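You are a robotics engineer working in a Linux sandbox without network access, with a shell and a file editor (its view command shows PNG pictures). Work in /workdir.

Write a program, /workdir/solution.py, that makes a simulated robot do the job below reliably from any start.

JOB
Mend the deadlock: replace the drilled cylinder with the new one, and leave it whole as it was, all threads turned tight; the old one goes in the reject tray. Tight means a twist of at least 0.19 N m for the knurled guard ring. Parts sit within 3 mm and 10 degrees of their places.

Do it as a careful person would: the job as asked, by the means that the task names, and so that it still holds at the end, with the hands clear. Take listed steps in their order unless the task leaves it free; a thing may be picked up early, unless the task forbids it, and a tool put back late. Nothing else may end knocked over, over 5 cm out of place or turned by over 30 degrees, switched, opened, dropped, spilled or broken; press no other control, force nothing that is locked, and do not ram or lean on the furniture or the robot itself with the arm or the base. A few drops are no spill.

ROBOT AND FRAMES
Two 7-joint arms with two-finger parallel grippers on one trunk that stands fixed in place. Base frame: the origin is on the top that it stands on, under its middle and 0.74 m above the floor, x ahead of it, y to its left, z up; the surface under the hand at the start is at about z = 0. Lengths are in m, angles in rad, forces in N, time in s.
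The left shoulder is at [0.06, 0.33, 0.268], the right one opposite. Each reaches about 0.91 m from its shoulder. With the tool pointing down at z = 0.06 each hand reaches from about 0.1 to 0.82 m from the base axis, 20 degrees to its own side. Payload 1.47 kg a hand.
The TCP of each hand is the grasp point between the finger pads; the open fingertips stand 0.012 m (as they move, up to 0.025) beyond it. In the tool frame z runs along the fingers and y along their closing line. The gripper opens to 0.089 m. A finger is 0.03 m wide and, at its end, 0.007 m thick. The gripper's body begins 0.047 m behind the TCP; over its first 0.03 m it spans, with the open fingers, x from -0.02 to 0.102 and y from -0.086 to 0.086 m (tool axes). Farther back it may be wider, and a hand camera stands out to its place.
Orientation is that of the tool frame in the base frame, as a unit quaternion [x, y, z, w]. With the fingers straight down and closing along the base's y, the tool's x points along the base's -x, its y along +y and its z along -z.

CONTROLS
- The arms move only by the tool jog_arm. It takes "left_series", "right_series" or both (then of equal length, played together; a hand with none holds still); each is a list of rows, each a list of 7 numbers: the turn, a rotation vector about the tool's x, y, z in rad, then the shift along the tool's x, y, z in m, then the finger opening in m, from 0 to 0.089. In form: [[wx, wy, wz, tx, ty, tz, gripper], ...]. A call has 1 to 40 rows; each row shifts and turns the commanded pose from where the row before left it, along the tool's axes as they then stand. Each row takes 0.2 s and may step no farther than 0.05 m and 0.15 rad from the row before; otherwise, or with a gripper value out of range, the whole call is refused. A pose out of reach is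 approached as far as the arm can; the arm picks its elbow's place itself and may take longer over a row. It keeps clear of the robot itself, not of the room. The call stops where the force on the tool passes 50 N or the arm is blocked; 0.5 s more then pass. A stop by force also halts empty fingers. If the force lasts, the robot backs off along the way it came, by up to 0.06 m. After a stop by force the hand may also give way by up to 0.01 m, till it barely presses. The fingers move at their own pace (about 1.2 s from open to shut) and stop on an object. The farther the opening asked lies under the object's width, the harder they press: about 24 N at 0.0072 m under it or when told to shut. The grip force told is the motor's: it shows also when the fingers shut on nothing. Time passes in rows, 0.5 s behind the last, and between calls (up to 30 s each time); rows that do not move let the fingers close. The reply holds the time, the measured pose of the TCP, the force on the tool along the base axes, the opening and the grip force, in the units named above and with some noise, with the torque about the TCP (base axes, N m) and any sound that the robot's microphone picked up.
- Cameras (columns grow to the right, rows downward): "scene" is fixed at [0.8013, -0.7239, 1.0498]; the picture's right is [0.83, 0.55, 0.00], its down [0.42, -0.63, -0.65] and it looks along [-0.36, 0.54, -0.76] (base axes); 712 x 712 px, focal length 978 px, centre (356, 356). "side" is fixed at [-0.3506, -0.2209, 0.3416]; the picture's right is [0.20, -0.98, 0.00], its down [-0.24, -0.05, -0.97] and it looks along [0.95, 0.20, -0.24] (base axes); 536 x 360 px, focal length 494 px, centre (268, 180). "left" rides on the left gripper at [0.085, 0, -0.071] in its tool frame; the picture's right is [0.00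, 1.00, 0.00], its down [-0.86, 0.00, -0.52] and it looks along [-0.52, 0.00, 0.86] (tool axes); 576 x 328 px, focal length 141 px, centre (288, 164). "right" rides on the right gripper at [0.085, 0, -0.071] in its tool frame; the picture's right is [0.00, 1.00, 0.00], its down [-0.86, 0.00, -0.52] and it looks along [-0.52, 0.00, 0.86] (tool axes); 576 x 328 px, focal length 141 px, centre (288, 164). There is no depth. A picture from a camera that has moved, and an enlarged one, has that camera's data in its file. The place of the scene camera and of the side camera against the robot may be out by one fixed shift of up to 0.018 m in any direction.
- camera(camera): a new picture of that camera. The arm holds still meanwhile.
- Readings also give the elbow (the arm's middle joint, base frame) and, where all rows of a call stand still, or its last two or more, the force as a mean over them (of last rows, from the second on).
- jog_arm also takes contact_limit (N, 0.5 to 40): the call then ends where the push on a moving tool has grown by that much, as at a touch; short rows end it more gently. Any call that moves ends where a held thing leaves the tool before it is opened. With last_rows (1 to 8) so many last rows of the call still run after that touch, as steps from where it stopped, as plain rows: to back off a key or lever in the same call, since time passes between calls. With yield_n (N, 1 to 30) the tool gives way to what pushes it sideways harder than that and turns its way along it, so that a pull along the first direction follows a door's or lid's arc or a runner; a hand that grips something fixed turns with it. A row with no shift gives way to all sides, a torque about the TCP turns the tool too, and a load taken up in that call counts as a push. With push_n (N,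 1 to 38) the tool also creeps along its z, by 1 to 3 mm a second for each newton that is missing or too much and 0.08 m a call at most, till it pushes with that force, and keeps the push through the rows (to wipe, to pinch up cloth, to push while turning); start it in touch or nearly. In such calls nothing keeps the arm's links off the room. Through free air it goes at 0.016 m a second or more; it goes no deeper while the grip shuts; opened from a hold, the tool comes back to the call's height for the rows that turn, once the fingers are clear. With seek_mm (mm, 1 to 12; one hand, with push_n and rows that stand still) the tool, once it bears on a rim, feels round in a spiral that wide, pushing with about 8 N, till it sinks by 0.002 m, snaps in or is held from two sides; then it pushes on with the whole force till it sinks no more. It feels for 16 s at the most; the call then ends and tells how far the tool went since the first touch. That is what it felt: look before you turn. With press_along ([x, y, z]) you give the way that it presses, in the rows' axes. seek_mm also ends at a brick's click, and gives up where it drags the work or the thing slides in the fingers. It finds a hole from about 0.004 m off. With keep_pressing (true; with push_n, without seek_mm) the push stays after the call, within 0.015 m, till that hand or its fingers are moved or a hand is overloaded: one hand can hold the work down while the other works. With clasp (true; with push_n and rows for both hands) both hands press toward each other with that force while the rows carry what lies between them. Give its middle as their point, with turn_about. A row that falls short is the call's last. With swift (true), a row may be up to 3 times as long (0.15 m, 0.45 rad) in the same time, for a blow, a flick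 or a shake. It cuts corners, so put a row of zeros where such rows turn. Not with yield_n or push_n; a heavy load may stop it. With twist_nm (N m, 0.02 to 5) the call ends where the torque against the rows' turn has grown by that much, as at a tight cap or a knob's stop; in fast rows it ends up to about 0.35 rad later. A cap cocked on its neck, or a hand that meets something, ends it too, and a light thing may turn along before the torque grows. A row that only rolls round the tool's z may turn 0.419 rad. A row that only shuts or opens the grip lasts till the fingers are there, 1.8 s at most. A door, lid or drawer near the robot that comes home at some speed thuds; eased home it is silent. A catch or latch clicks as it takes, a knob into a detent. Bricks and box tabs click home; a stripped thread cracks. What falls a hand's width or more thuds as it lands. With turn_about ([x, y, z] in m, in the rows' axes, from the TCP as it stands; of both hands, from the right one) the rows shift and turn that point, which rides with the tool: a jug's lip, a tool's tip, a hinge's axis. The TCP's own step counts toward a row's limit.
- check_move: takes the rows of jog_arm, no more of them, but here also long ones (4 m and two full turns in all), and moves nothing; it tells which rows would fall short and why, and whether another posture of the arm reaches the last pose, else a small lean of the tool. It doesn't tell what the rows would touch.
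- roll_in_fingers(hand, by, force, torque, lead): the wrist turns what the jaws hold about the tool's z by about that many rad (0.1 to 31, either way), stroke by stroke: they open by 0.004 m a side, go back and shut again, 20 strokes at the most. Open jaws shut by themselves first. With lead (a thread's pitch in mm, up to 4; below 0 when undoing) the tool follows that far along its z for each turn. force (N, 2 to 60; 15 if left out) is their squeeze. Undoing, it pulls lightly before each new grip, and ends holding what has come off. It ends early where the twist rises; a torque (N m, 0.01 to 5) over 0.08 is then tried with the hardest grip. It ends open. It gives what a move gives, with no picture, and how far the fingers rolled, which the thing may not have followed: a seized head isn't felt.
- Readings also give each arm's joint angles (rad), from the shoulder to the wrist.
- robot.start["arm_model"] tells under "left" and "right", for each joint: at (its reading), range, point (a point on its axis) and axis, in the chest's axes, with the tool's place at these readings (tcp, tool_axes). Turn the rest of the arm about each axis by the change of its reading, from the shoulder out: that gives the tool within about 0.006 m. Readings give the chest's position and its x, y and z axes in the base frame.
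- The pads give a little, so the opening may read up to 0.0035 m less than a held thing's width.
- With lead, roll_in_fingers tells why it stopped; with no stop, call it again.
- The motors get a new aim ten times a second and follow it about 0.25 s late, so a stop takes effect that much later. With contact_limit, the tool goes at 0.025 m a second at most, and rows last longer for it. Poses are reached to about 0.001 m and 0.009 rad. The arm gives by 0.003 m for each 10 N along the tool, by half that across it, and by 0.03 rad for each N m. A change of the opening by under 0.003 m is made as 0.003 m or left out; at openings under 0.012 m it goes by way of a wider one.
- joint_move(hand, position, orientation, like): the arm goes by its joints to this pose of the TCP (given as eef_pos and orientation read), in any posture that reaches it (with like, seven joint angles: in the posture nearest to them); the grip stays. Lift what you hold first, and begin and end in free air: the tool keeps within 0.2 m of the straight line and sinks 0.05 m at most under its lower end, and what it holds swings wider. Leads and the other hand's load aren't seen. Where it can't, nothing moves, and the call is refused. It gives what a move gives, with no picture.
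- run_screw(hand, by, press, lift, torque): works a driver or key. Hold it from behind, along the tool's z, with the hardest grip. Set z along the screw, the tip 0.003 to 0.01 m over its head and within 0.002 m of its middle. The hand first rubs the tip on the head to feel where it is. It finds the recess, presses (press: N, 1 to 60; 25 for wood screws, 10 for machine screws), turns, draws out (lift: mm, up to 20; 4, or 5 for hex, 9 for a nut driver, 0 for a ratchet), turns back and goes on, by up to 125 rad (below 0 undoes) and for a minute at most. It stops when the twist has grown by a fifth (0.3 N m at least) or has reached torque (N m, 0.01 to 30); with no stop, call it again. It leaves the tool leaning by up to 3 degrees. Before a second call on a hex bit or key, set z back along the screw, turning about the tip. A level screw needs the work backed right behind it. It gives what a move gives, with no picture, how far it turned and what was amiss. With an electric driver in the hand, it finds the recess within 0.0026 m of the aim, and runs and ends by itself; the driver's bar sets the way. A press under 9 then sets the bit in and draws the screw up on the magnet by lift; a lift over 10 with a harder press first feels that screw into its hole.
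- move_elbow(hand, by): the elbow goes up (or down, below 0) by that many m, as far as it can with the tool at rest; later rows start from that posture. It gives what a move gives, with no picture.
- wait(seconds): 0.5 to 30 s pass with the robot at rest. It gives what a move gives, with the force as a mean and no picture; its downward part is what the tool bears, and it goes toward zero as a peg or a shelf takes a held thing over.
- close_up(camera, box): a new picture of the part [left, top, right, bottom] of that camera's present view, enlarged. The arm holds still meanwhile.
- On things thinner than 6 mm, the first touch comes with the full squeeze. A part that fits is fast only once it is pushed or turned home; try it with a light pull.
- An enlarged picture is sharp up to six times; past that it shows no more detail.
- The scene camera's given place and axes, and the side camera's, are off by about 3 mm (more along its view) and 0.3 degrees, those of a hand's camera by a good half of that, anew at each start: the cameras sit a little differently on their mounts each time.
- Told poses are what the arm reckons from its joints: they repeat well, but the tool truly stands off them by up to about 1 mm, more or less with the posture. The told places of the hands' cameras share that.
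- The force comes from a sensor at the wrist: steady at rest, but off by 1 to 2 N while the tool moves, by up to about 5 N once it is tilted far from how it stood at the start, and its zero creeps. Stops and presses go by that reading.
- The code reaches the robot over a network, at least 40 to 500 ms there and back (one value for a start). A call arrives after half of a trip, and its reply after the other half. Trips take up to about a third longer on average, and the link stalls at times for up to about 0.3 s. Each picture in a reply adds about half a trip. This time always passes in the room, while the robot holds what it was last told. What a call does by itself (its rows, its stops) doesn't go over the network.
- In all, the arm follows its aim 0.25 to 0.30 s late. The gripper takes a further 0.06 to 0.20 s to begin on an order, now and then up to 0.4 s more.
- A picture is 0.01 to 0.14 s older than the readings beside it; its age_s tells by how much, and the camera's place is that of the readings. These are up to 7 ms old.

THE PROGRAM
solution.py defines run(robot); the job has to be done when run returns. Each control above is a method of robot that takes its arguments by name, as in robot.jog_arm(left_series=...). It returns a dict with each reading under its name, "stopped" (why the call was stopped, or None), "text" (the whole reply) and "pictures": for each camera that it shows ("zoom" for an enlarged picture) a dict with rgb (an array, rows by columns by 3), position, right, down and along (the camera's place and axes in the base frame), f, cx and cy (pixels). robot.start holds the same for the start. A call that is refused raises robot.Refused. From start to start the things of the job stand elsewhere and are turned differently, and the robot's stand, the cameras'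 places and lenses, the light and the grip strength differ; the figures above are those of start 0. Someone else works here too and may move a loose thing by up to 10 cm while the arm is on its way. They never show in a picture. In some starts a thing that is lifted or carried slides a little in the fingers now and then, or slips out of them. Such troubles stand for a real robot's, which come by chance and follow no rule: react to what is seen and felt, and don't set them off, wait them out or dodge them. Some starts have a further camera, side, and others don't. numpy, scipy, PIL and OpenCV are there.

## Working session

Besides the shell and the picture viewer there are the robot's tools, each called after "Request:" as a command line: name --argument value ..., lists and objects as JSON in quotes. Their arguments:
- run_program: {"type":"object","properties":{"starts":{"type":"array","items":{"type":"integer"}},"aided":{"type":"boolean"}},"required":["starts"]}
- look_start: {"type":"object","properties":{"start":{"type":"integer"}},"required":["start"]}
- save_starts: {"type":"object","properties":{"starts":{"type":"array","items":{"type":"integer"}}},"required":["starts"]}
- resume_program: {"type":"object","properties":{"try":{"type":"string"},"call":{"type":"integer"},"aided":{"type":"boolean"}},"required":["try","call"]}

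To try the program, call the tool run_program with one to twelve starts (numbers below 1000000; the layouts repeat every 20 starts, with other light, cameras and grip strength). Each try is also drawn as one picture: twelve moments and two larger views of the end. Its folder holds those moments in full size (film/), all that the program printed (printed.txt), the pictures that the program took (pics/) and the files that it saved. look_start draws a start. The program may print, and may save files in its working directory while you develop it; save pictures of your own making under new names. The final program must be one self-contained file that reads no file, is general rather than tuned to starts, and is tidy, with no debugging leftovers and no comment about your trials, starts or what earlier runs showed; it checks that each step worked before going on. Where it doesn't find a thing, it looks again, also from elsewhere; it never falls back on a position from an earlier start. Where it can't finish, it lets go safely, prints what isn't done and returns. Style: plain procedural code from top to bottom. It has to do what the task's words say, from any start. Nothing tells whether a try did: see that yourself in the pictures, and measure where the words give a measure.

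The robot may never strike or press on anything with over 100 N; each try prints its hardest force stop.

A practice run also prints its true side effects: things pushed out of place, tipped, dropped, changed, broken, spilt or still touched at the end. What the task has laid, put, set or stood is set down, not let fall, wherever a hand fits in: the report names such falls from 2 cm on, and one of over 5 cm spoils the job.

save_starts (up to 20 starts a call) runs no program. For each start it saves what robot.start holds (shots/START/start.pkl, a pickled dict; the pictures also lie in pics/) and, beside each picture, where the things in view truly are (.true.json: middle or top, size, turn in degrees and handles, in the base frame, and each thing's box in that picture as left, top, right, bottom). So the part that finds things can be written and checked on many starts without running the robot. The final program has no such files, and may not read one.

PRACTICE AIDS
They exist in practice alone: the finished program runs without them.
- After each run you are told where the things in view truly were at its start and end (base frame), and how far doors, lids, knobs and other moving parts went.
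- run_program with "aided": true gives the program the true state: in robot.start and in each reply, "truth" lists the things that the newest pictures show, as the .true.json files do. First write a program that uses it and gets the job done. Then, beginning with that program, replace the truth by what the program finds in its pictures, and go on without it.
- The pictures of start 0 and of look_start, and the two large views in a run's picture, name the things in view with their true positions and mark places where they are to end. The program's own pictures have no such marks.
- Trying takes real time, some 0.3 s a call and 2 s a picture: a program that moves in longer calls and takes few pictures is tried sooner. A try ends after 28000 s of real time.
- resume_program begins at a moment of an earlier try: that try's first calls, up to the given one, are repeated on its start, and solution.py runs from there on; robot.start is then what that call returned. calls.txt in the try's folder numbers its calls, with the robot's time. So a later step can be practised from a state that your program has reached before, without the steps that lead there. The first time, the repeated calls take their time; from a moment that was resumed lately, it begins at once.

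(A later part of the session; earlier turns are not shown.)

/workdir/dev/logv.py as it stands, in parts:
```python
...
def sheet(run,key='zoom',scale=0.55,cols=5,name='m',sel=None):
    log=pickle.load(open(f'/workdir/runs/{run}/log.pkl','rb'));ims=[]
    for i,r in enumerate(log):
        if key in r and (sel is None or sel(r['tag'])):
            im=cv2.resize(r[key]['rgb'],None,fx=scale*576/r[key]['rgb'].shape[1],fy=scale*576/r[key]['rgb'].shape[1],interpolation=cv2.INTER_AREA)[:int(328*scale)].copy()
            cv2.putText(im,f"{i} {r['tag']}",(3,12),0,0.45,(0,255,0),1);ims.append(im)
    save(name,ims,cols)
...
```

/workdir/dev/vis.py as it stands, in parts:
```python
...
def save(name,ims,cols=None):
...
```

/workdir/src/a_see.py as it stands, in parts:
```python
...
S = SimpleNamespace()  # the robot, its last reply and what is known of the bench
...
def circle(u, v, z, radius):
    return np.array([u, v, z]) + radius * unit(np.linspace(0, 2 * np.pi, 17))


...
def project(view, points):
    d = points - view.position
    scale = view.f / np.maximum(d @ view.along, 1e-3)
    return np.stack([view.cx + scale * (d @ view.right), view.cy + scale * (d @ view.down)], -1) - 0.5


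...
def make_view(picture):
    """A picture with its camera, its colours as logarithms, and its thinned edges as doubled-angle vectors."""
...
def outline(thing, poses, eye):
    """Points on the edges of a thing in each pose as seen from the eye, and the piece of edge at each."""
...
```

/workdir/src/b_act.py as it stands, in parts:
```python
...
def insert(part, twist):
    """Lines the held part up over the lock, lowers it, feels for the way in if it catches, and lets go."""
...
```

View /workdir/runs/010_start0/film.png

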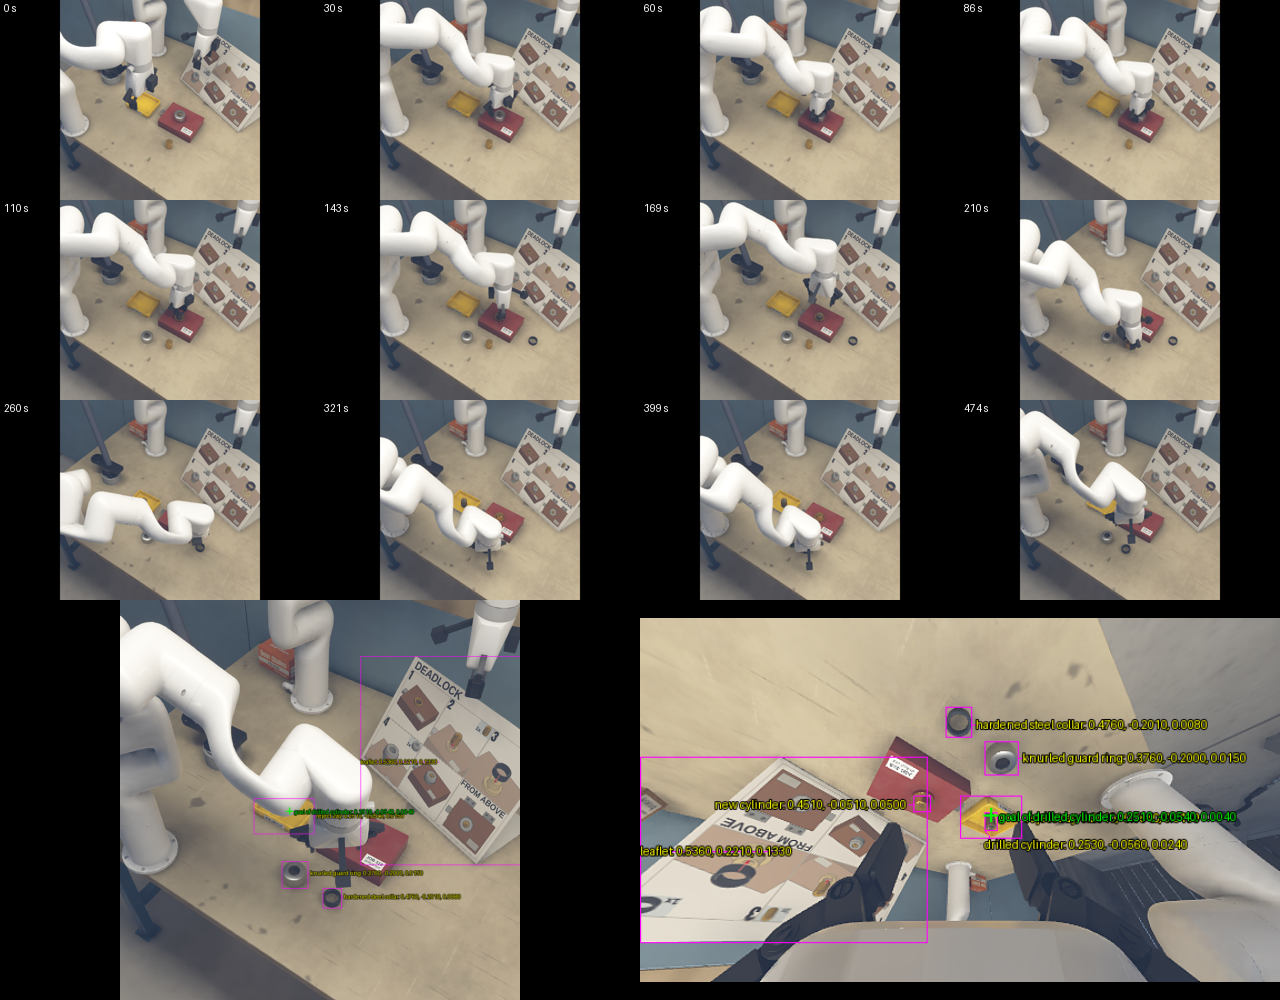

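```bash
cd /workdir && for s in 3 12 14; do echo == $s; awk '/BRING collar lock/{exit} {print}' runs/010_start$s/printed.txt | grep -v ' jog ' | cut -c1-170; done
```

```text
== 3
   0.0 LOOK_AROUND [ 287.9 -209.5    0. ] 0.33
  13.0   fit find_lock lock s=0.69 [ 283.1 -213.6    0. ] dir -44.9 tilt 90.0  n=13923 0.8s
  13.0   fit find_leaflet leaflet s=0.52 [437.5 -91.9   0. ] dir -34.7 tilt 90.0 ERR [ -53.5  -79.9 -133. ] yaw -35.0 tilt 0 n=18417 0.6s
  13.0   fit spot_tray reject tray s=0.49 [141.  -76.4   0. ] dir 135.7 tilt 90.0 ERR [  3.   -2.4 -15. ] yaw -45.0 tilt 0 n=12960 0.6s
  13.0   fit spot_part new cylinder s=0.54 [ 432.7 -314.    23.7] dir -137.4 tilt 2.2 ERR [-1.2  0.9  3.7] yaw -38.0 tilt 0 n=1235 1.5s
  18.6   fit calibrate guard ring s=0.68 [ 284.1 -213.    57.1] dir 0.0 tilt 0.0 ERR [ 1.1 -1.  -1.9] yaw -45.0 tilt 0 n=137 0.1s
  22.8   fit calibrate guard ring s=0.69 [ 282.6 -214.    57.3] dir 0.0 tilt 0.0 ERR [-0.4 -2.  -1.7] yaw -45.0 tilt 0 n=137 0.1s
  27.0   fit calibrate guard ring s=0.64 [ 282.3 -212.    56.9] dir 0.0 tilt 0.0 ERR [-0.7 -0.  -2.1] yaw -45.0 tilt 0 n=137 0.1s
  27.0    calibrate [ 283. -213.    0.] -44.87 cam [ 0.9 -0.7 -1.9] tint 0.19
  27.0    plan_grip [ 432.7 -314.    53.7] wrist -2.10 lean 0.00
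  29.9   fit glance new cylinder s=0.66 [ 434.  -315.7   21.1] dir 0.0 tilt 0.0 ERR [ 0.1 -0.9  1.1] yaw -38.0 tilt 0 n=489 0.1s
  29.9    colour new cylinder 0.18 True
  29.9   fit keyway_turn keyway s=0.64 [ 434.2 -315.1   40. ] dir -36.3 tilt 90.0 ERR [ 0.3 -0.3 20. ] yaw -38.0 tilt 0 n=79 0.0s
  29.9 BRING guard ring bench
  29.9    plan_grip [ 283.  -213.    77.1] wrist -2.10 lean 0.00
  33.2   fit glance guard ring s=0.65 [ 282.9 -213.2   59.1] dir 0.0 tilt 0.0 ERR [-0.1 -1.2  0.1] yaw -45.0 tilt 0 n=503 0.2s
  33.2 PICK guard ring bench
  88.8 SET_DOWN guard ring bench
  88.8    plan_release [ 358.  -388.    25.2] wrist 2.20 lean 0.01
  91.6   fit check_hold guard ring s=0.68 [ 357.5 -390.4   61.1] dir -6.9 tilt 0.2 ERR [-0.5 -0.4  0.1] yaw -75.0 tilt 0 n=132 0.1s
  91.6   fit check_hold guard ring s=0.68 [ 357.5 -390.4   61.1] dir -32.1 tilt 0.3 ERR [-0.5 -0.4  0.1] yaw -75.0 tilt 0 n=1188 0.1s
  91.6    check_hold news 0.9 hold [-0.9 -0.2 10.2] tilt 0.4
  98.4    plan_grip [ 360.2 -392.4   27.6] wrist 2.21 lean 0.30
  99.7   fit glance guard ring s=0.57 [ 359.  -388.5   14.8] dir 0.0 tilt 0.0 ERR [-0.  -0.5 -0.2] yaw -76.0 tilt 0 n=489 0.1s
  99.7 BRING collar bench
  99.7    plan_grip [ 283.  -213.    79.1] wrist 2.20 lean 0.00
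 101.9   fit glance collar s=0.73 [ 283.6 -213.1   60.5] dir 0.0 tilt 0.0 ERR [ 0.6 -1.1 -0.5] yaw -45.0 tilt 0 n=503 0.1s
 101.9 PICK collar bench
 101.9    plan_grip [ 283.6 -213.1   79.1] wrist 2.20 lean 0.00
 109.3 SET_DOWN collar bench
 109.3    plan_release [ 507.8 -262.8   26.2] wrist 2.20 lean -0.00
 112.5   fit check_hold collar s=0.72 [ 507.4 -263.4   53.2] dir -133.4 tilt 0.3 ERR [ 0.4 -0.4  0.2] yaw -64.0 tilt 0 n=132 0.1s
 112.5   fit check_hold collar s=0.76 [ 507.7 -263.8   52.8] dir 155.9 tilt 0.7 ERR [ 0.7 -0.8 -0.2] yaw -64.0 tilt 0 n=1188 0.1s
 112.5    check_hold news 0.8 hold [ 0.1 -0.6 18.3] tilt -0.0
 119.1    plan_grip [ 501.7 -257.9   29.5] wrist 2.19 lean -0.30
 121.4   fit glance collar s=0.76 [ 507.3 -262.5    7.8] dir 0.0 tilt 0.0 ERR [ 0.3 -0.5 -0.2] yaw -63.0 tilt 0 n=489 0.1s
 121.4 BRING drilled cylinder tray
 121.4    plan_grip [ 283.  -213.    80.4] wrist 2.20 lean 0.00
 124.0   fit glance drilled cylinder s=0.47 [ 282.4 -213.2   51.3] dir 0.0 tilt 0.0 ERR [ 0.4 -0.3  1.3] yaw -45.0 tilt 0 n=503 0.1s
 124.0 LOOK_AROUND [ 283.  -213.    50.4] 0.14
 134.4   fit spot_part drilled cylinder s=0.50 [ 282.7 -212.    49.4] dir -90.0 tilt 5.5 ERR [ 0.7  0.9 -0.6] yaw -45.0 tilt 0 n=34691 3.0s
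 134.4    plan_grip [ 282.7 -212.    80.2] wrist -2.10 lean 0.00
 138.8   fit glance drilled cylinder s=0.45 [ 282.8 -218.3   55.8] dir 0.0 tilt 0.0 ERR [ 0.8 -5.4  5.8] yaw -45.0 tilt 0 n=503 0.1s
 138.8 LOOK_AROUND [ 282.7 -212.    49.4] 0.04
 148.9   fit study drilled cylinder s=0.48 [ 282.7 -213.3   50.4] dir -89.7 tilt 0.6 ERR [ 0.7 -0.4  0.4] yaw -45.0 tilt 0 n=996 1.1s
 148.9    colour drilled cylinder -0.16 True
 148.9 PICK drilled cylinder tray
 148.9    plan_grip [ 282.7 -213.3   80.4] wrist 2.10 lean 0.00
 157.3 SET_DOWN drilled cylinder tray
 157.3    plan_release [141.  -86.3  54.2] wrist 2.20 lean 0.00
 160.4   fit spot_tray reject tray s=0.52 [137.8 -75.9   0. ] dir 134.6 tilt 90.0 ERR [ -0.2  -1.9 -15. ] yaw -45.0 tilt 0 n=9152 0.2s
 160.4   fit check_hold drilled cylinder s=0.47 [142.4 -85.9  66.3] dir -13.6 tilt 0.7 ERR [ 0.5 -0.4 -0.7] yaw 4.0 tilt 1 n=132 0.1s
 160.4   fit check_hold drilled cylinder s=0.51 [142.  -86.1  66.7] dir -111.9 tilt 0.5 ERR [ 0.1 -0.6 -0.3] yaw 4.0 tilt 1 n=1188 0.2s
 160.4    check_hold news 1.0 hold [-0.6 -0.4 30.8] tilt -0.5
 166.9    plan_grip [141.7 -86.3  54. ] wrist 2.20 lean 0.00
 168.3   fit glance drilled cylinder s=0.62 [140.5 -86.6  25.3] dir 0.0 tilt 0.0 ERR [-0.4 -1.1  1.3] yaw 5.0 tilt 0 n=489 0.1s
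 168.3    colour drilled cylinder -0.09 True
 168.3 BRING new cylinder lock
 168.3    plan_grip [ 434.2 -315.2   50. ] wrist 2.20 lean 0.00
 172.3   fit glance new cylinder s=0.76 [ 434.2 -315.6   20.4] dir 0.0 tilt 0.0 ERR [ 0.3 -0.8  0.4] yaw -38.0 tilt 0 n=489 0.1s
 172.3    colour new cylinder 0.24 True
 172.3   fit keyway_turn keyway s=0.72 [ 434.5 -315.8   40. ] dir -37.4 tilt 90.0 ERR [ 0.6 -0.9 20. ] yaw -38.0 tilt 0 n=79 0.0s
 172.3 PICK new cylinder lock
 172.3    plan_grip [ 434.3 -315.8   50. ] wrist 2.20 lean 0.00
 180.8 INSERT new cylinder 0.0
 183.2   fit check_hold new cylinder s=0.69 [ 282.5 -212.3   88.9] dir 94.7 tilt 0.3 ERR [ 0.5 -0.3  0.9] yaw -46.0 tilt 0 n=132 0.1s
 183.2   fit check_hold new cylinder s=0.71 [ 282.6 -212.3   89. ] dir 105.3 tilt 0.5 ERR [ 0.5 -0.3  1. ] yaw -46.0 tilt 0 n=1188 0.1s
 183.2   fit keyway_turn keyway s=0.90 [ 282.6 -212.2  108.9] dir -43.7 tilt 90.0 ERR [ 0.5 -0.2 20.9] yaw -46.0 tilt 0 n=79 0.0s
 183.2    check_hold news 1.1 hold [ 0.1  0.2 28.9] tilt -0.2
 189.3    plan_grip [ 283.3 -213.3   80.4] wrist 1.60 lean 0.00
 190.7   fit glance new cylinder s=0.59 [ 283.  -213.    51.2] dir 0.0 tilt 0.0 ERR [-0.1 -0.1  1.2] yaw -47.0 tilt 0 n=503 0.2s
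 190.7    colour new cylinder 0.11 True
 190.7   fit keyway_turn keyway s=0.77 [ 283.  -212.8   71.2] dir -45.8 tilt 90.0 ERR [-0.1  0.2 21.2] yaw -47.0 tilt 0 n=79 0.0s
== 12
   3.1 LOOK_AROUND [265.2 258.4   0. ] 0.33
  13.5   fit find_lock lock s=0.72 [250.2 250.5   0. ] dir -90.0 tilt 90.0  n=13923 0.8s
  13.5   fit find_leaflet leaflet s=0.51 [414.7 262.3   0. ] dir -69.5 tilt 90.0 ERR [ -85.3  -35.7 -133. ] yaw -70.0 tilt 0 n=18417 0.6s
  13.5   fit spot_tray reject tray s=0.54 [246.  449.1   0. ] dir 89.9 tilt 90.0 ERR [  1.   -0.9 -15. ] yaw -90.0 tilt 0 n=13600 0.7s
  13.5   fit spot_part new cylinder s=0.43 [117.1  73.6  16. ] dir 0.0 tilt 0.0 ERR [-1.5 -3.1 -4. ] yaw 102.0 tilt 0 n=1332 2.1s
  19.7   fit calibrate guard ring s=0.67 [248.9 249.9  61.3] dir 0.0 tilt 0.0 ERR [-1.1 -0.1  2.3] yaw -90.0 tilt 0 n=137 0.1s
  23.7   fit calibrate guard ring s=0.69 [251.3 249.9  60.7] dir 0.0 tilt 0.0 ERR [ 1.3 -0.1  1.7] yaw -90.0 tilt 0 n=137 0.1s
  27.8   fit calibrate guard ring s=0.61 [250.2 251.8  60.6] dir 0.0 tilt 0.0 ERR [0.2 1.8 1.6] yaw -90.0 tilt 0 n=137 0.1s
  27.8    calibrate [250.1 250.5   0. ] -90.01 cam [-1.4 -0.2  1.9] tint 0.18
  27.8    plan_grip [119.2  75.6  45.9] wrist 2.09 lean -0.10
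  30.2   fit glance new cylinder s=0.72 [119.2  77.1  21.3] dir 0.0 tilt 0.0 ERR [0.7 0.4 1.3] yaw 102.0 tilt 0 n=489 0.1s
  30.2    colour new cylinder 0.31 True
  30.2   fit keyway_turn keyway s=0.70 [118.6  76.3  40. ] dir 104.1 tilt 90.0 ERR [ 0.  -0.3 20. ] yaw 102.0 tilt 0 n=79 0.0s
  30.2 BRING guard ring bench
  30.2    plan_grip [250.1 250.5  77.1] wrist 2.10 lean 0.00
  32.6   fit glance guard ring s=0.66 [250.2 250.5  58.9] dir 0.0 tilt 0.0 ERR [ 0.2  0.5 -0.1] yaw -90.0 tilt 0 n=503 0.1s
  32.6 PICK guard ring bench
  87.9 SET_DOWN guard ring bench
  87.9    plan_release [225.1  75.5  25.2] wrist 2.20 lean -0.00
  90.4   fit check_hold guard ring s=0.64 [225.2  74.7  59.9] dir 5.9 tilt 0.1 ERR [ 0.2  0.7 -0.1] yaw -126.0 tilt 0 n=132 0.1s
  90.4   fit check_hold guard ring s=0.67 [225.3  74.9  60.1] dir -104.3 tilt 0.6 ERR [0.3 0.9 0.1] yaw -126.0 tilt 0 n=1188 0.1s
  90.4    check_hold news 0.4 hold [-0.2  0.2 10.8] tilt -0.1
  96.6    plan_grip [223.9  72.7  27.6] wrist 2.21 lean 0.30
 100.5   fit glance guard ring s=0.60 [226.2  76.4  14.7] dir 0.0 tilt 0.0 ERR [ 0.2  0.4 -0.3] yaw -126.0 tilt 0 n=489 0.1s
 100.5 BRING collar bench
 100.5    plan_grip [250.1 250.5  79.1] wrist 2.20 lean 0.00
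 102.5   fit glance collar s=0.68 [250.4 250.4  60.8] dir 0.0 tilt 0.0 ERR [ 0.4  0.4 -0.2] yaw -90.0 tilt 0 n=503 0.1s
 102.5 PICK collar bench
 102.5    plan_grip [250.4 250.4  79.3] wrist 2.20 lean 0.00
 109.9 SET_DOWN collar bench
 109.9    plan_release [300.1 100.5  25.7] wrist 1.80 lean 0.00
 112.5   fit check_hold collar s=0.75 [300.2 100.6  52.1] dir 102.3 tilt 0.1 ERR [0.2 0.6 0.1] yaw -134.0 tilt 0 n=132 0.1s
 112.5   fit check_hold collar s=0.75 [300.1 100.6  52. ] dir 71.9 tilt 0.3 ERR [0.1 0.6 0. ] yaw -134.0 tilt 0 n=1188 0.1s
 112.5    check_hold news 0.4 hold [ 0.   0.3 18.5] tilt 0.2
 118.5    plan_grip [295.1  96.2  29.5] wrist 1.62 lean 0.30
 121.2   fit glance collar s=0.56 [300.3 100.9   7.2] dir 0.0 tilt 0.0 ERR [ 0.3  0.9 -0.8] yaw -134.0 tilt 0 n=489 0.1s
 121.2 BRING drilled cylinder tray
 121.2    plan_grip [250.1 250.5  80.4] wrist 1.60 lean 0.00
 123.1   fit glance drilled cylinder s=0.51 [250.6 250.9  50.6] dir 0.0 tilt 0.0 ERR [0.1 0.9 0.6] yaw -90.0 tilt 0 n=503 0.1s
 123.1    colour drilled cylinder -0.21 True
 123.1 PICK drilled cylinder tray
 123.1    plan_grip [250.6 250.9  80.6] wrist 1.60 lean 0.00
 130.5 SET_DOWN drilled cylinder tray
 130.5    plan_release [246.  449.2  54.1] wrist 1.60 lean 0.00
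 133.9   fit spot_tray reject tray s=0.52 [245.6 450.6   0. ] dir 90.2 tilt 90.0 ERR [  0.6   0.6 -15. ] yaw -90.0 tilt 0 n=8832 0.2s
 133.9   fit check_hold drilled cylinder s=0.51 [247.7 448.5  65.6] dir 29.2 tilt 0.1 ERR [0.9 0.3 0.6] yaw -35.0 tilt 0 n=132 0.1s
 133.9   fit check_hold drilled cylinder s=0.52 [247.8 448.5  65.6] dir 106.9 tilt 0.3 ERR [0.9 0.2 0.6] yaw -35.0 tilt 0 n=1188 0.2s
 133.9    check_hold news 1.5 hold [-1.6  0.5 30.1] tilt -0.3
 140.1    plan_grip [246.9 448.3  54. ] wrist 1.60 lean 0.00
 140.9   fit glance drilled cylinder s=0.78 [246.7 449.6  25.8] dir 0.0 tilt 0.0 ERR [-0.2  1.4  1.8] yaw -35.0 tilt 0 n=489 0.1s
 140.9    colour drilled cylinder -0.14 True
 140.9 BRING new cylinder lock
 140.9    plan_grip [120.8  78.7  49.9] wrist 2.09 lean -0.10
 144.1   fit glance new cylinder s=0.75 [118.9  77.   20.6] dir 0.0 tilt 0.0 ERR [0.4 0.3 0.6] yaw 102.0 tilt 0 n=489 0.1s
 144.1    colour new cylinder 0.33 True
 144.1   fit keyway_turn keyway s=0.70 [118.6  76.6  40. ] dir 105.5 tilt 90.0 ERR [ 0.1 -0.1 20. ] yaw 102.0 tilt 0 n=79 0.0s
 144.1 PICK new cylinder lock
 144.1    plan_grip [120.8  78.9  49.9] wrist 2.09 lean -0.10
 151.6 INSERT new cylinder 0.0
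 151.6 SET_DOWN new cylinder bench
 151.6    plan_release [127.  102.1  49.8] wrist 1.99 lean -0.10
 152.9   fit check_hold new cylinder s=0.62 [124.8 100.4  65.5] dir 78.0 tilt 0.2 ERR [ 0.3  0.7 -0.5] yaw 100.0 tilt 0 n=132 0.1s
 152.9   fit check_hold new cylinder s=0.62 [124.7 100.3  65.4] dir 56.3 tilt 0.4 ERR [ 0.2  0.6 -0.6] yaw 100.0 tilt 0 n=1188 0.1s
 152.9   fit keyway_turn keyway s=0.72 [124.6 100.3  85.5] dir 99.5 tilt 90.0 ERR [ 0.1  0.6 19.5] yaw 100.0 tilt 0 n=79 0.0s
 152.9    check_hold news 1.4 hold [ 0.3 -0.3 30.2] tilt -5.5
 159.0    plan_grip [124.7 101.   50. ] wrist 2.00 lean 0.00
 160.4   fit glance new cylinder s=0.75 [125.5 101.3  21. ] dir 0.0 tilt 0.0 ERR [1.  0.5 1. ] yaw 99.0 tilt 0 n=489 0.1s
 160.4    colour new cylinder 0.38 True
 160.4   fit keyway_turn keyway s=0.71 [125.2 100.9  40. ] dir 100.1 tilt 90.0 ERR [ 0.7  0.1 20. ] yaw 99.0 tilt 0 n=79 0.0s
 160.4 PICK new cylinder lock
 160.4    plan_grip [125.1 101.   50. ] wrist 2.00 lean 0.00
 168.1 INSERT new cylinder 0.0
 175.0   fit check_hold new cylinder s=0.62 [250.2 250.8  89.1] dir -34.7 tilt 0.4 ERR [0.7 0.8 0.1] yaw -91.0 tilt 0 n=132 0.1s
 175.0   fit check_hold new cylinder s=0.63 [250.3 250.8  89.1] dir -70.7 tilt 0.4 ERR [0.8 0.8 0.1] yaw -91.0 tilt 0 n=1188 0.1s
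 175.0   fit keyway_turn keyway s=0.78 [250.6 250.9 109.1] dir -90.2 tilt 90.0 ERR [ 1.1  0.9 20.1] yaw -91.0 tilt 0 n=79 0.0s
 175.0    check_hold news 1.2 hold [-1.   0.3 29.7] tilt -0.1
 180.9    plan_grip [249.9 250.6  80.4] wrist -2.20 lean 0.00
 181.8   fit glance new cylinder s=0.46 [249.7 250.3  51.3] dir 0.0 tilt 0.0 ERR [0.2 0.3 1.3] yaw -91.0 tilt 0 n=503 0.1s
 181.8 LOOK_AROUND [249.9 250.6  50.4] 0.14
 192.0   fit spot_part new cylinder s=0.54 [251.6 251.9  50.3] dir -137.0 tilt 5.5 ERR [2.1 1.9 0.3] yaw -91.0 tilt 0 n=1472 2.2s
 192.0    plan_grip [251.6 251.9  80.3] wrist 2.10 lean 0.00
 195.4   fit glance new cylinder s=0.56 [250.1 250.5  50.5] dir 0.0 tilt 0.0 ERR [0.6 0.6 0.5] yaw -91.0 tilt 0 n=503 0.2s
 195.4    colour new cylinder 0.38 True
 195.4   fit keyway_turn keyway s=0.80 [250.1 250.4  70.5] dir -89.5 tilt 90.0 ERR [ 0.6  0.5 20.5] yaw -91.0 tilt 0 n=79 0.0s
== 14
   3.8 LOOK_AROUND [208.2 164.4   0. ] 0.33
  15.4   fit find_lock lock s=0.69 [199.4 149.5   0. ] dir -89.8 tilt 90.0  n=13923 0.8s
  15.4   fit find_leaflet leaflet s=0.39 [415.3 223.7   0. ] dir -71.7 tilt 90.0 ERR [ -90.7  -29.3 -133. ] yaw -72.0 tilt 0 n=18417 0.6s
  15.4   fit spot_tray reject tray s=0.54 [195.4 346.7   0. ] dir 89.8 tilt 90.0 ERR [  0.4  -3.3 -15. ] yaw -90.0 tilt 0 n=13344 0.6s
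  15.4   fit spot_part new cylinder s=0.65 [225.5 -42.9  21.8] dir 111.0 tilt 1.5 ERR [0.4 1.6 1.7] yaw -5.0 tilt 0 n=1275 1.5s
  21.2   fit calibrate guard ring s=0.71 [199.7 150.   58.6] dir 0.0 tilt 0.0 ERR [-0.3  0.  -0.4] yaw -90.0 tilt 0 n=137 0.1s
  25.4   fit calibrate guard ring s=0.72 [200.1 150.6  58.1] dir 0.0 tilt 0.0 ERR [ 0.1  0.6 -0.9] yaw -90.0 tilt 0 n=137 0.1s
  29.6   fit calibrate guard ring s=0.66 [199.6 150.6  58.6] dir 0.0 tilt 0.0 ERR [-0.4  0.6 -0.4] yaw -90.0 tilt 0 n=137 0.1s
  29.6    calibrate [199.8 150.4   0. ] -89.81 cam [-0.1  0.3 -0.6] tint 0.16
  29.6    plan_grip [225.5 -42.9  51.8] wrist 2.10 lean 0.00
  32.0   fit glance new cylinder s=0.74 [224.8 -44.5  19.4] dir 0.0 tilt 0.0 ERR [-0.4  0.  -0.6] yaw -5.0 tilt 0 n=489 0.2s
  32.0    colour new cylinder 0.31 True
  32.0   fit keyway_turn keyway s=0.75 [224.9 -44.3  40. ] dir -4.0 tilt 90.0 ERR [-0.2  0.2 20. ] yaw -5.0 tilt 0 n=79 0.0s
  32.0 BRING guard ring bench
  32.0    plan_grip [199.8 150.4  77.1] wrist 2.10 lean 0.00
  34.7   fit glance guard ring s=0.63 [200.2 150.4  59.5] dir 0.0 tilt 0.0 ERR [0.2 0.4 0.5] yaw -90.0 tilt 0 n=503 0.1s
  34.7 PICK guard ring bench
 107.2 SET_DOWN guard ring bench
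 107.2    plan_release [374.8 100.4  25.2] wrist 2.20 lean 0.00
 110.2   fit check_hold guard ring s=0.63 [374.5  99.2  61.9] dir 160.0 tilt 0.3 ERR [ 0.5  0.2 -0.1] yaw -163.0 tilt 0 n=132 0.1s
 110.2   fit check_hold guard ring s=0.65 [374.5  99.6  62.1] dir -132.8 tilt 0.4 ERR [0.5 0.6 0.1] yaw -163.0 tilt 0 n=1188 0.1s
 110.2    check_hold news 0.5 hold [-0.1 -0.2 10. ] tilt 0.0
 116.9    plan_grip [374.1  95.5  27.6] wrist 2.21 lean 0.30
 118.4   fit glance guard ring s=0.70 [374.1  99.3  14.5] dir 0.0 tilt 0.0 ERR [ 0.1  0.3 -0.5] yaw -163.0 tilt 0 n=489 0.1s
 118.4 BRING collar bench
 118.4    plan_grip [199.8 150.4  79.1] wrist 2.20 lean 0.00
 120.8   fit glance collar s=0.74 [199.6 150.   60.6] dir 0.0 tilt 0.0 ERR [-0.4  0.  -0.4] yaw -90.0 tilt 0 n=503 0.1s
 120.8 PICK collar bench
 120.8    plan_grip [199.6 150.   79.1] wrist 2.20 lean 0.00
 128.6 SET_DOWN collar bench
 128.6    plan_release [324.8   0.3  27. ] wrist 2.20 lean 0.01
 131.5   fit check_hold collar s=0.71 [323.7  -0.6  53.6] dir 49.5 tilt 0.1 ERR [-0.3  0.4 -0.4] yaw -90.0 tilt 0 n=132 0.1s
 131.5   fit check_hold collar s=0.74 [323.6  -0.8  53.3] dir 72.0 tilt 0.9 ERR [-0.4  0.2 -0.7] yaw -90.0 tilt 0 n=1188 0.1s
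 131.5    check_hold news 0.9 hold [-0.1 -0.9 19.5] tilt 0.4
 138.4    plan_grip [322.1  -5.4  29.5] wrist 2.21 lean 0.30
 139.8   fit glance collar s=0.74 [324.5   1.    6.9] dir 0.0 tilt 0.0 ERR [-0.5 -0.  -1.1] yaw -90.0 tilt 0 n=489 0.1s
 139.8 BRING drilled cylinder tray
 139.8    plan_grip [199.8 150.4  80.4] wrist 2.20 lean 0.00
 142.3   fit glance drilled cylinder s=0.47 [199.8 150.9  51.1] dir 0.0 tilt 0.0 ERR [0.3 0.9 1.1] yaw -90.0 tilt 0 n=503 0.1s
 142.3 LOOK_AROUND [199.8 150.4  50.4] 0.14
 153.5   fit spot_part drilled cylinder s=0.55 [200.5 150.6  49.5] dir 180.0 tilt 4.2 ERR [ 1.   0.6 -0.5] yaw -90.0 tilt 0 n=34691 2.8s
 153.5    plan_grip [200.5 150.6  80.2] wrist -2.10 lean 0.00
 157.7   fit glance drilled cylinder s=0.45 [194.5 150.1  56.4] dir 0.0 tilt 0.0 ERR [-5.   0.1  6.4] yaw -90.0 tilt 0 n=503 0.1s
 157.7 LOOK_AROUND [200.5 150.6  49.5] 0.04
 168.5   fit study drilled cylinder s=0.52 [200.1 150.4  50.9] dir 142.2 tilt 2.2 ERR [0.6 0.4 0.9] yaw -90.0 tilt 0 n=996 1.1s
 168.5    colour drilled cylinder -0.15 True
 168.5 PICK drilled cylinder tray
 168.5    plan_grip [200.1 150.4  80.9] wrist 2.10 lean 0.00
 177.3 SET_DOWN drilled cylinder tray
 177.3    plan_release [221.2 347.3  55.7] wrist 0.00 lean -0.20
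 181.8   fit spot_tray reject tray s=0.48 [194.2 350.4   0. ] dir 90.2 tilt 90.0 ERR [ -0.8   0.4 -15. ] yaw -90.0 tilt 0 n=10368 0.2s
 181.8   fit check_hold drilled cylinder s=0.59 [214.3 347.   66.9] dir 8.7 tilt 12.1 ERR [ 0.3 -1.  -0.1] yaw -151.0 tilt 12 n=132 0.1s
 181.8   fit check_hold drilled cylinder s=0.59 [214.3 347.   66.9] dir 8.7 tilt 12.1 ERR [ 0.3 -1.  -0.1] yaw -151.0 tilt 12 n=1188 0.1s
 181.8    check_hold news 1.2 hold [-0.7 -0.2 30.6] tilt 0.5
 188.6    plan_grip [222.5 346.7  52.7] wrist -0.09 lean -0.30
 189.8   fit glance drilled cylinder s=0.70 [210.2 346.4  24.1] dir 0.0 tilt 0.0 ERR [-0.5  0.7  0.1] yaw -153.0 tilt 0 n=489 0.1s
 189.8    colour drilled cylinder -0.15 True
 189.8 BRING new cylinder lock
 189.8    plan_grip [224.9 -44.3  50. ] wrist -0.10 lean 0.00
 193.8   fit glance new cylinder s=0.70 [225.3 -43.1  20.5] dir 0.0 tilt 0.0 ERR [0.2 1.4 0.5] yaw -5.0 tilt 0 n=489 0.1s
 193.8    colour new cylinder 0.42 True
 193.8   fit keyway_turn keyway s=0.73 [225.3 -42.9  40. ] dir -4.7 tilt 90.0 ERR [ 0.1  1.6 20. ] yaw -5.0 tilt 0 n=79 0.0s
 193.8 PICK new cylinder lock
 193.8    plan_grip [225.3 -42.8  50. ] wrist -0.10 lean 0.00
 202.0 INSERT new cylinder 0.0
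 205.3   fit check_hold new cylinder s=0.69 [198.1 149.5  89. ] dir 42.2 tilt 0.5 ERR [-0.4  0.5 -0. ] yaw -90.0 tilt 1 n=132 0.1s
 205.3   fit check_hold new cylinder s=0.68 [198.2 149.6  88.8] dir 39.2 tilt 0.6 ERR [-0.3  0.6 -0.2] yaw -90.0 tilt 1 n=1188 0.1s
 205.3   fit keyway_turn keyway s=0.79 [198.4 149.9 109. ] dir -87.4 tilt 90.0 ERR [-0.1  0.9 20. ] yaw -90.0 tilt 1 n=79 0.0s
 205.3    check_hold news 2.5 hold [ 1.7  0.5 29.7] tilt 0.3
 207.0   fit check_hold new cylinder s=0.69 [199.8 150.6  88.7] dir -131.5 tilt 0.3 ERR [-0.7  0.7  0.7] yaw -92.0 tilt 0 n=132 0.1s
 207.0   fit check_hold new cylinder s=0.69 [199.9 150.7  88.6] dir -126.5 tilt 0.2 ERR [-0.6  0.7  0.6] yaw -92.0 tilt 0 n=1188 0.1s
 207.0   fit keyway_turn keyway s=0.80 [200.  150.7 108.7] dir -91.2 tilt 90.0 ERR [-0.5  0.7 20.7] yaw -92.0 tilt 0 n=79 0.0s
 207.0    check_hold news 0.9 hold [ 1.4  1.  30. ] tilt 0.3
 213.6    plan_grip [199.9 150.2  80.4] wrist -1.90 lean 0.00
 215.1   fit glance new cylinder s=0.49 [199.9 149.9  50.8] dir 0.0 tilt 0.0 ERR [-0.6  0.9  0.8] yaw -91.0 tilt 0 n=503 0.1s
 215.1 LOOK_AROUND [199.9 150.2  50.4] 0.14
 226.7   fit spot_part new cylinder s=0.52 [201.2 150.5  50.5] dir -146.3 tilt 4.8 ERR [0.7 1.5 0.5] yaw -91.0 tilt 0 n=1508 2.1s
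 226.7    plan_grip [201.2 150.5  80.5] wrist 2.10 lean 0.00
 230.4   fit glance new cylinder s=0.55 [200.5 150.3  51. ] dir 0.0 tilt 0.0 ERR [-0.   1.3  1. ] yaw -91.0 tilt 0 n=503 0.1s
 230.4    colour new cylinder 0.37 True
 230.4   fit keyway_turn keyway s=0.78 [200.6 150.5  71. ] dir -88.9 tilt 90.0 ERR [ 0.1  1.5 21. ] yaw -91.0 tilt 0 n=79 0.0s
```

```bash
cd /workdir && cat > dev/lv.py <<'EOF'
"""overlay helper for the dev log"""
import pickle, sys, importlib, numpy as np, cv2
sys.path.insert(0, '/workdir')
import types
src = open('/workdir/src/a_see.py').read() + open('/workdir/src/b_act.py').read()
M = types.ModuleType('M'); exec(compile(src, 'M', 'exec'), M.__dict__)
from PIL import Image
THINGS = {t.name: t for t in (M.RING, M.COLLAR, M.OLD, M.NEW, M.CASE, M.TRAY, M.LEAFLET, M.KEY_FACE)}
def load(run): return pickle.load(open(f'/workdir/runs/{run}/log.pkl', 'rb'))
def setup(e):
    vars(M.S).update(e['state']); M.S.where = e['where']; M.S.taken = []
    return [M.make_view(v) for v in e['views']]
def overlay(e, pose=None, k=0, size=400, label=''):
    v = e['views'][k]; vv = types.SimpleNamespace(**v)
    pose = e['pose'] if pose is None else pose
    vars(M.S).update(e['state'])
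    im = np.ascontiguousarray(v['rgb']); sc = size / im.shape[0]
    im = cv2.resize(im, None, fx=sc, fy=sc, interpolation=cv2.INTER_AREA if sc < 1 else cv2.INTER_CUBIC)
    if pose is not None:
        pts, _ = M.outline(THINGS[e['name']], pose[None], vv.position)
        for p in (M.project(vv, pts[0]) + 0.5) * sc: cv2.circle(im, (int(p[0]), int(p[1])), 1, (0, 255, 0), -1)
    cv2.putText(im, label or '%s %s %.2f t%.0f' % (e['who'], e['name'][:8], e['score'], e['t']), (3, 14), 0, 0.45, (255, 255, 0), 1)
    return im
def sheet(ims, name, cols=4):
    h = max(i.shape[0] for i in ims); w = max(i.shape[1] for i in ims)
    out = np.zeros((h * ((len(ims) + cols - 1) // cols), w * cols, 3), np.uint8)
    for n, i in enumerate(ims): out[n // cols * h:n // cols * h + i.shape[0], n % cols * w:n % cols * w + i.shape[1]] = i
    Image.fromarray(out).save(f'/workdir/pics/{name}.png')
EOF
cat > /tmp/t.py <<'EOF'
import sys; sys.path.insert(0,'/workdir/dev')
from lv import *
ims=[]
for s in (0,3,12,14):
    L=load(f'010_start{s}')
    es=[e for e in L if e['who']=='glance' and 'cyl' in e['name'] and e['pose'][2]>0.04]
    ims+=[overlay(e) for e in (es[0],es[1],es[-1])]
sheet(ims,'inlock',4)
EOF
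python /tmp/t.py
```

```text
(no output)
```

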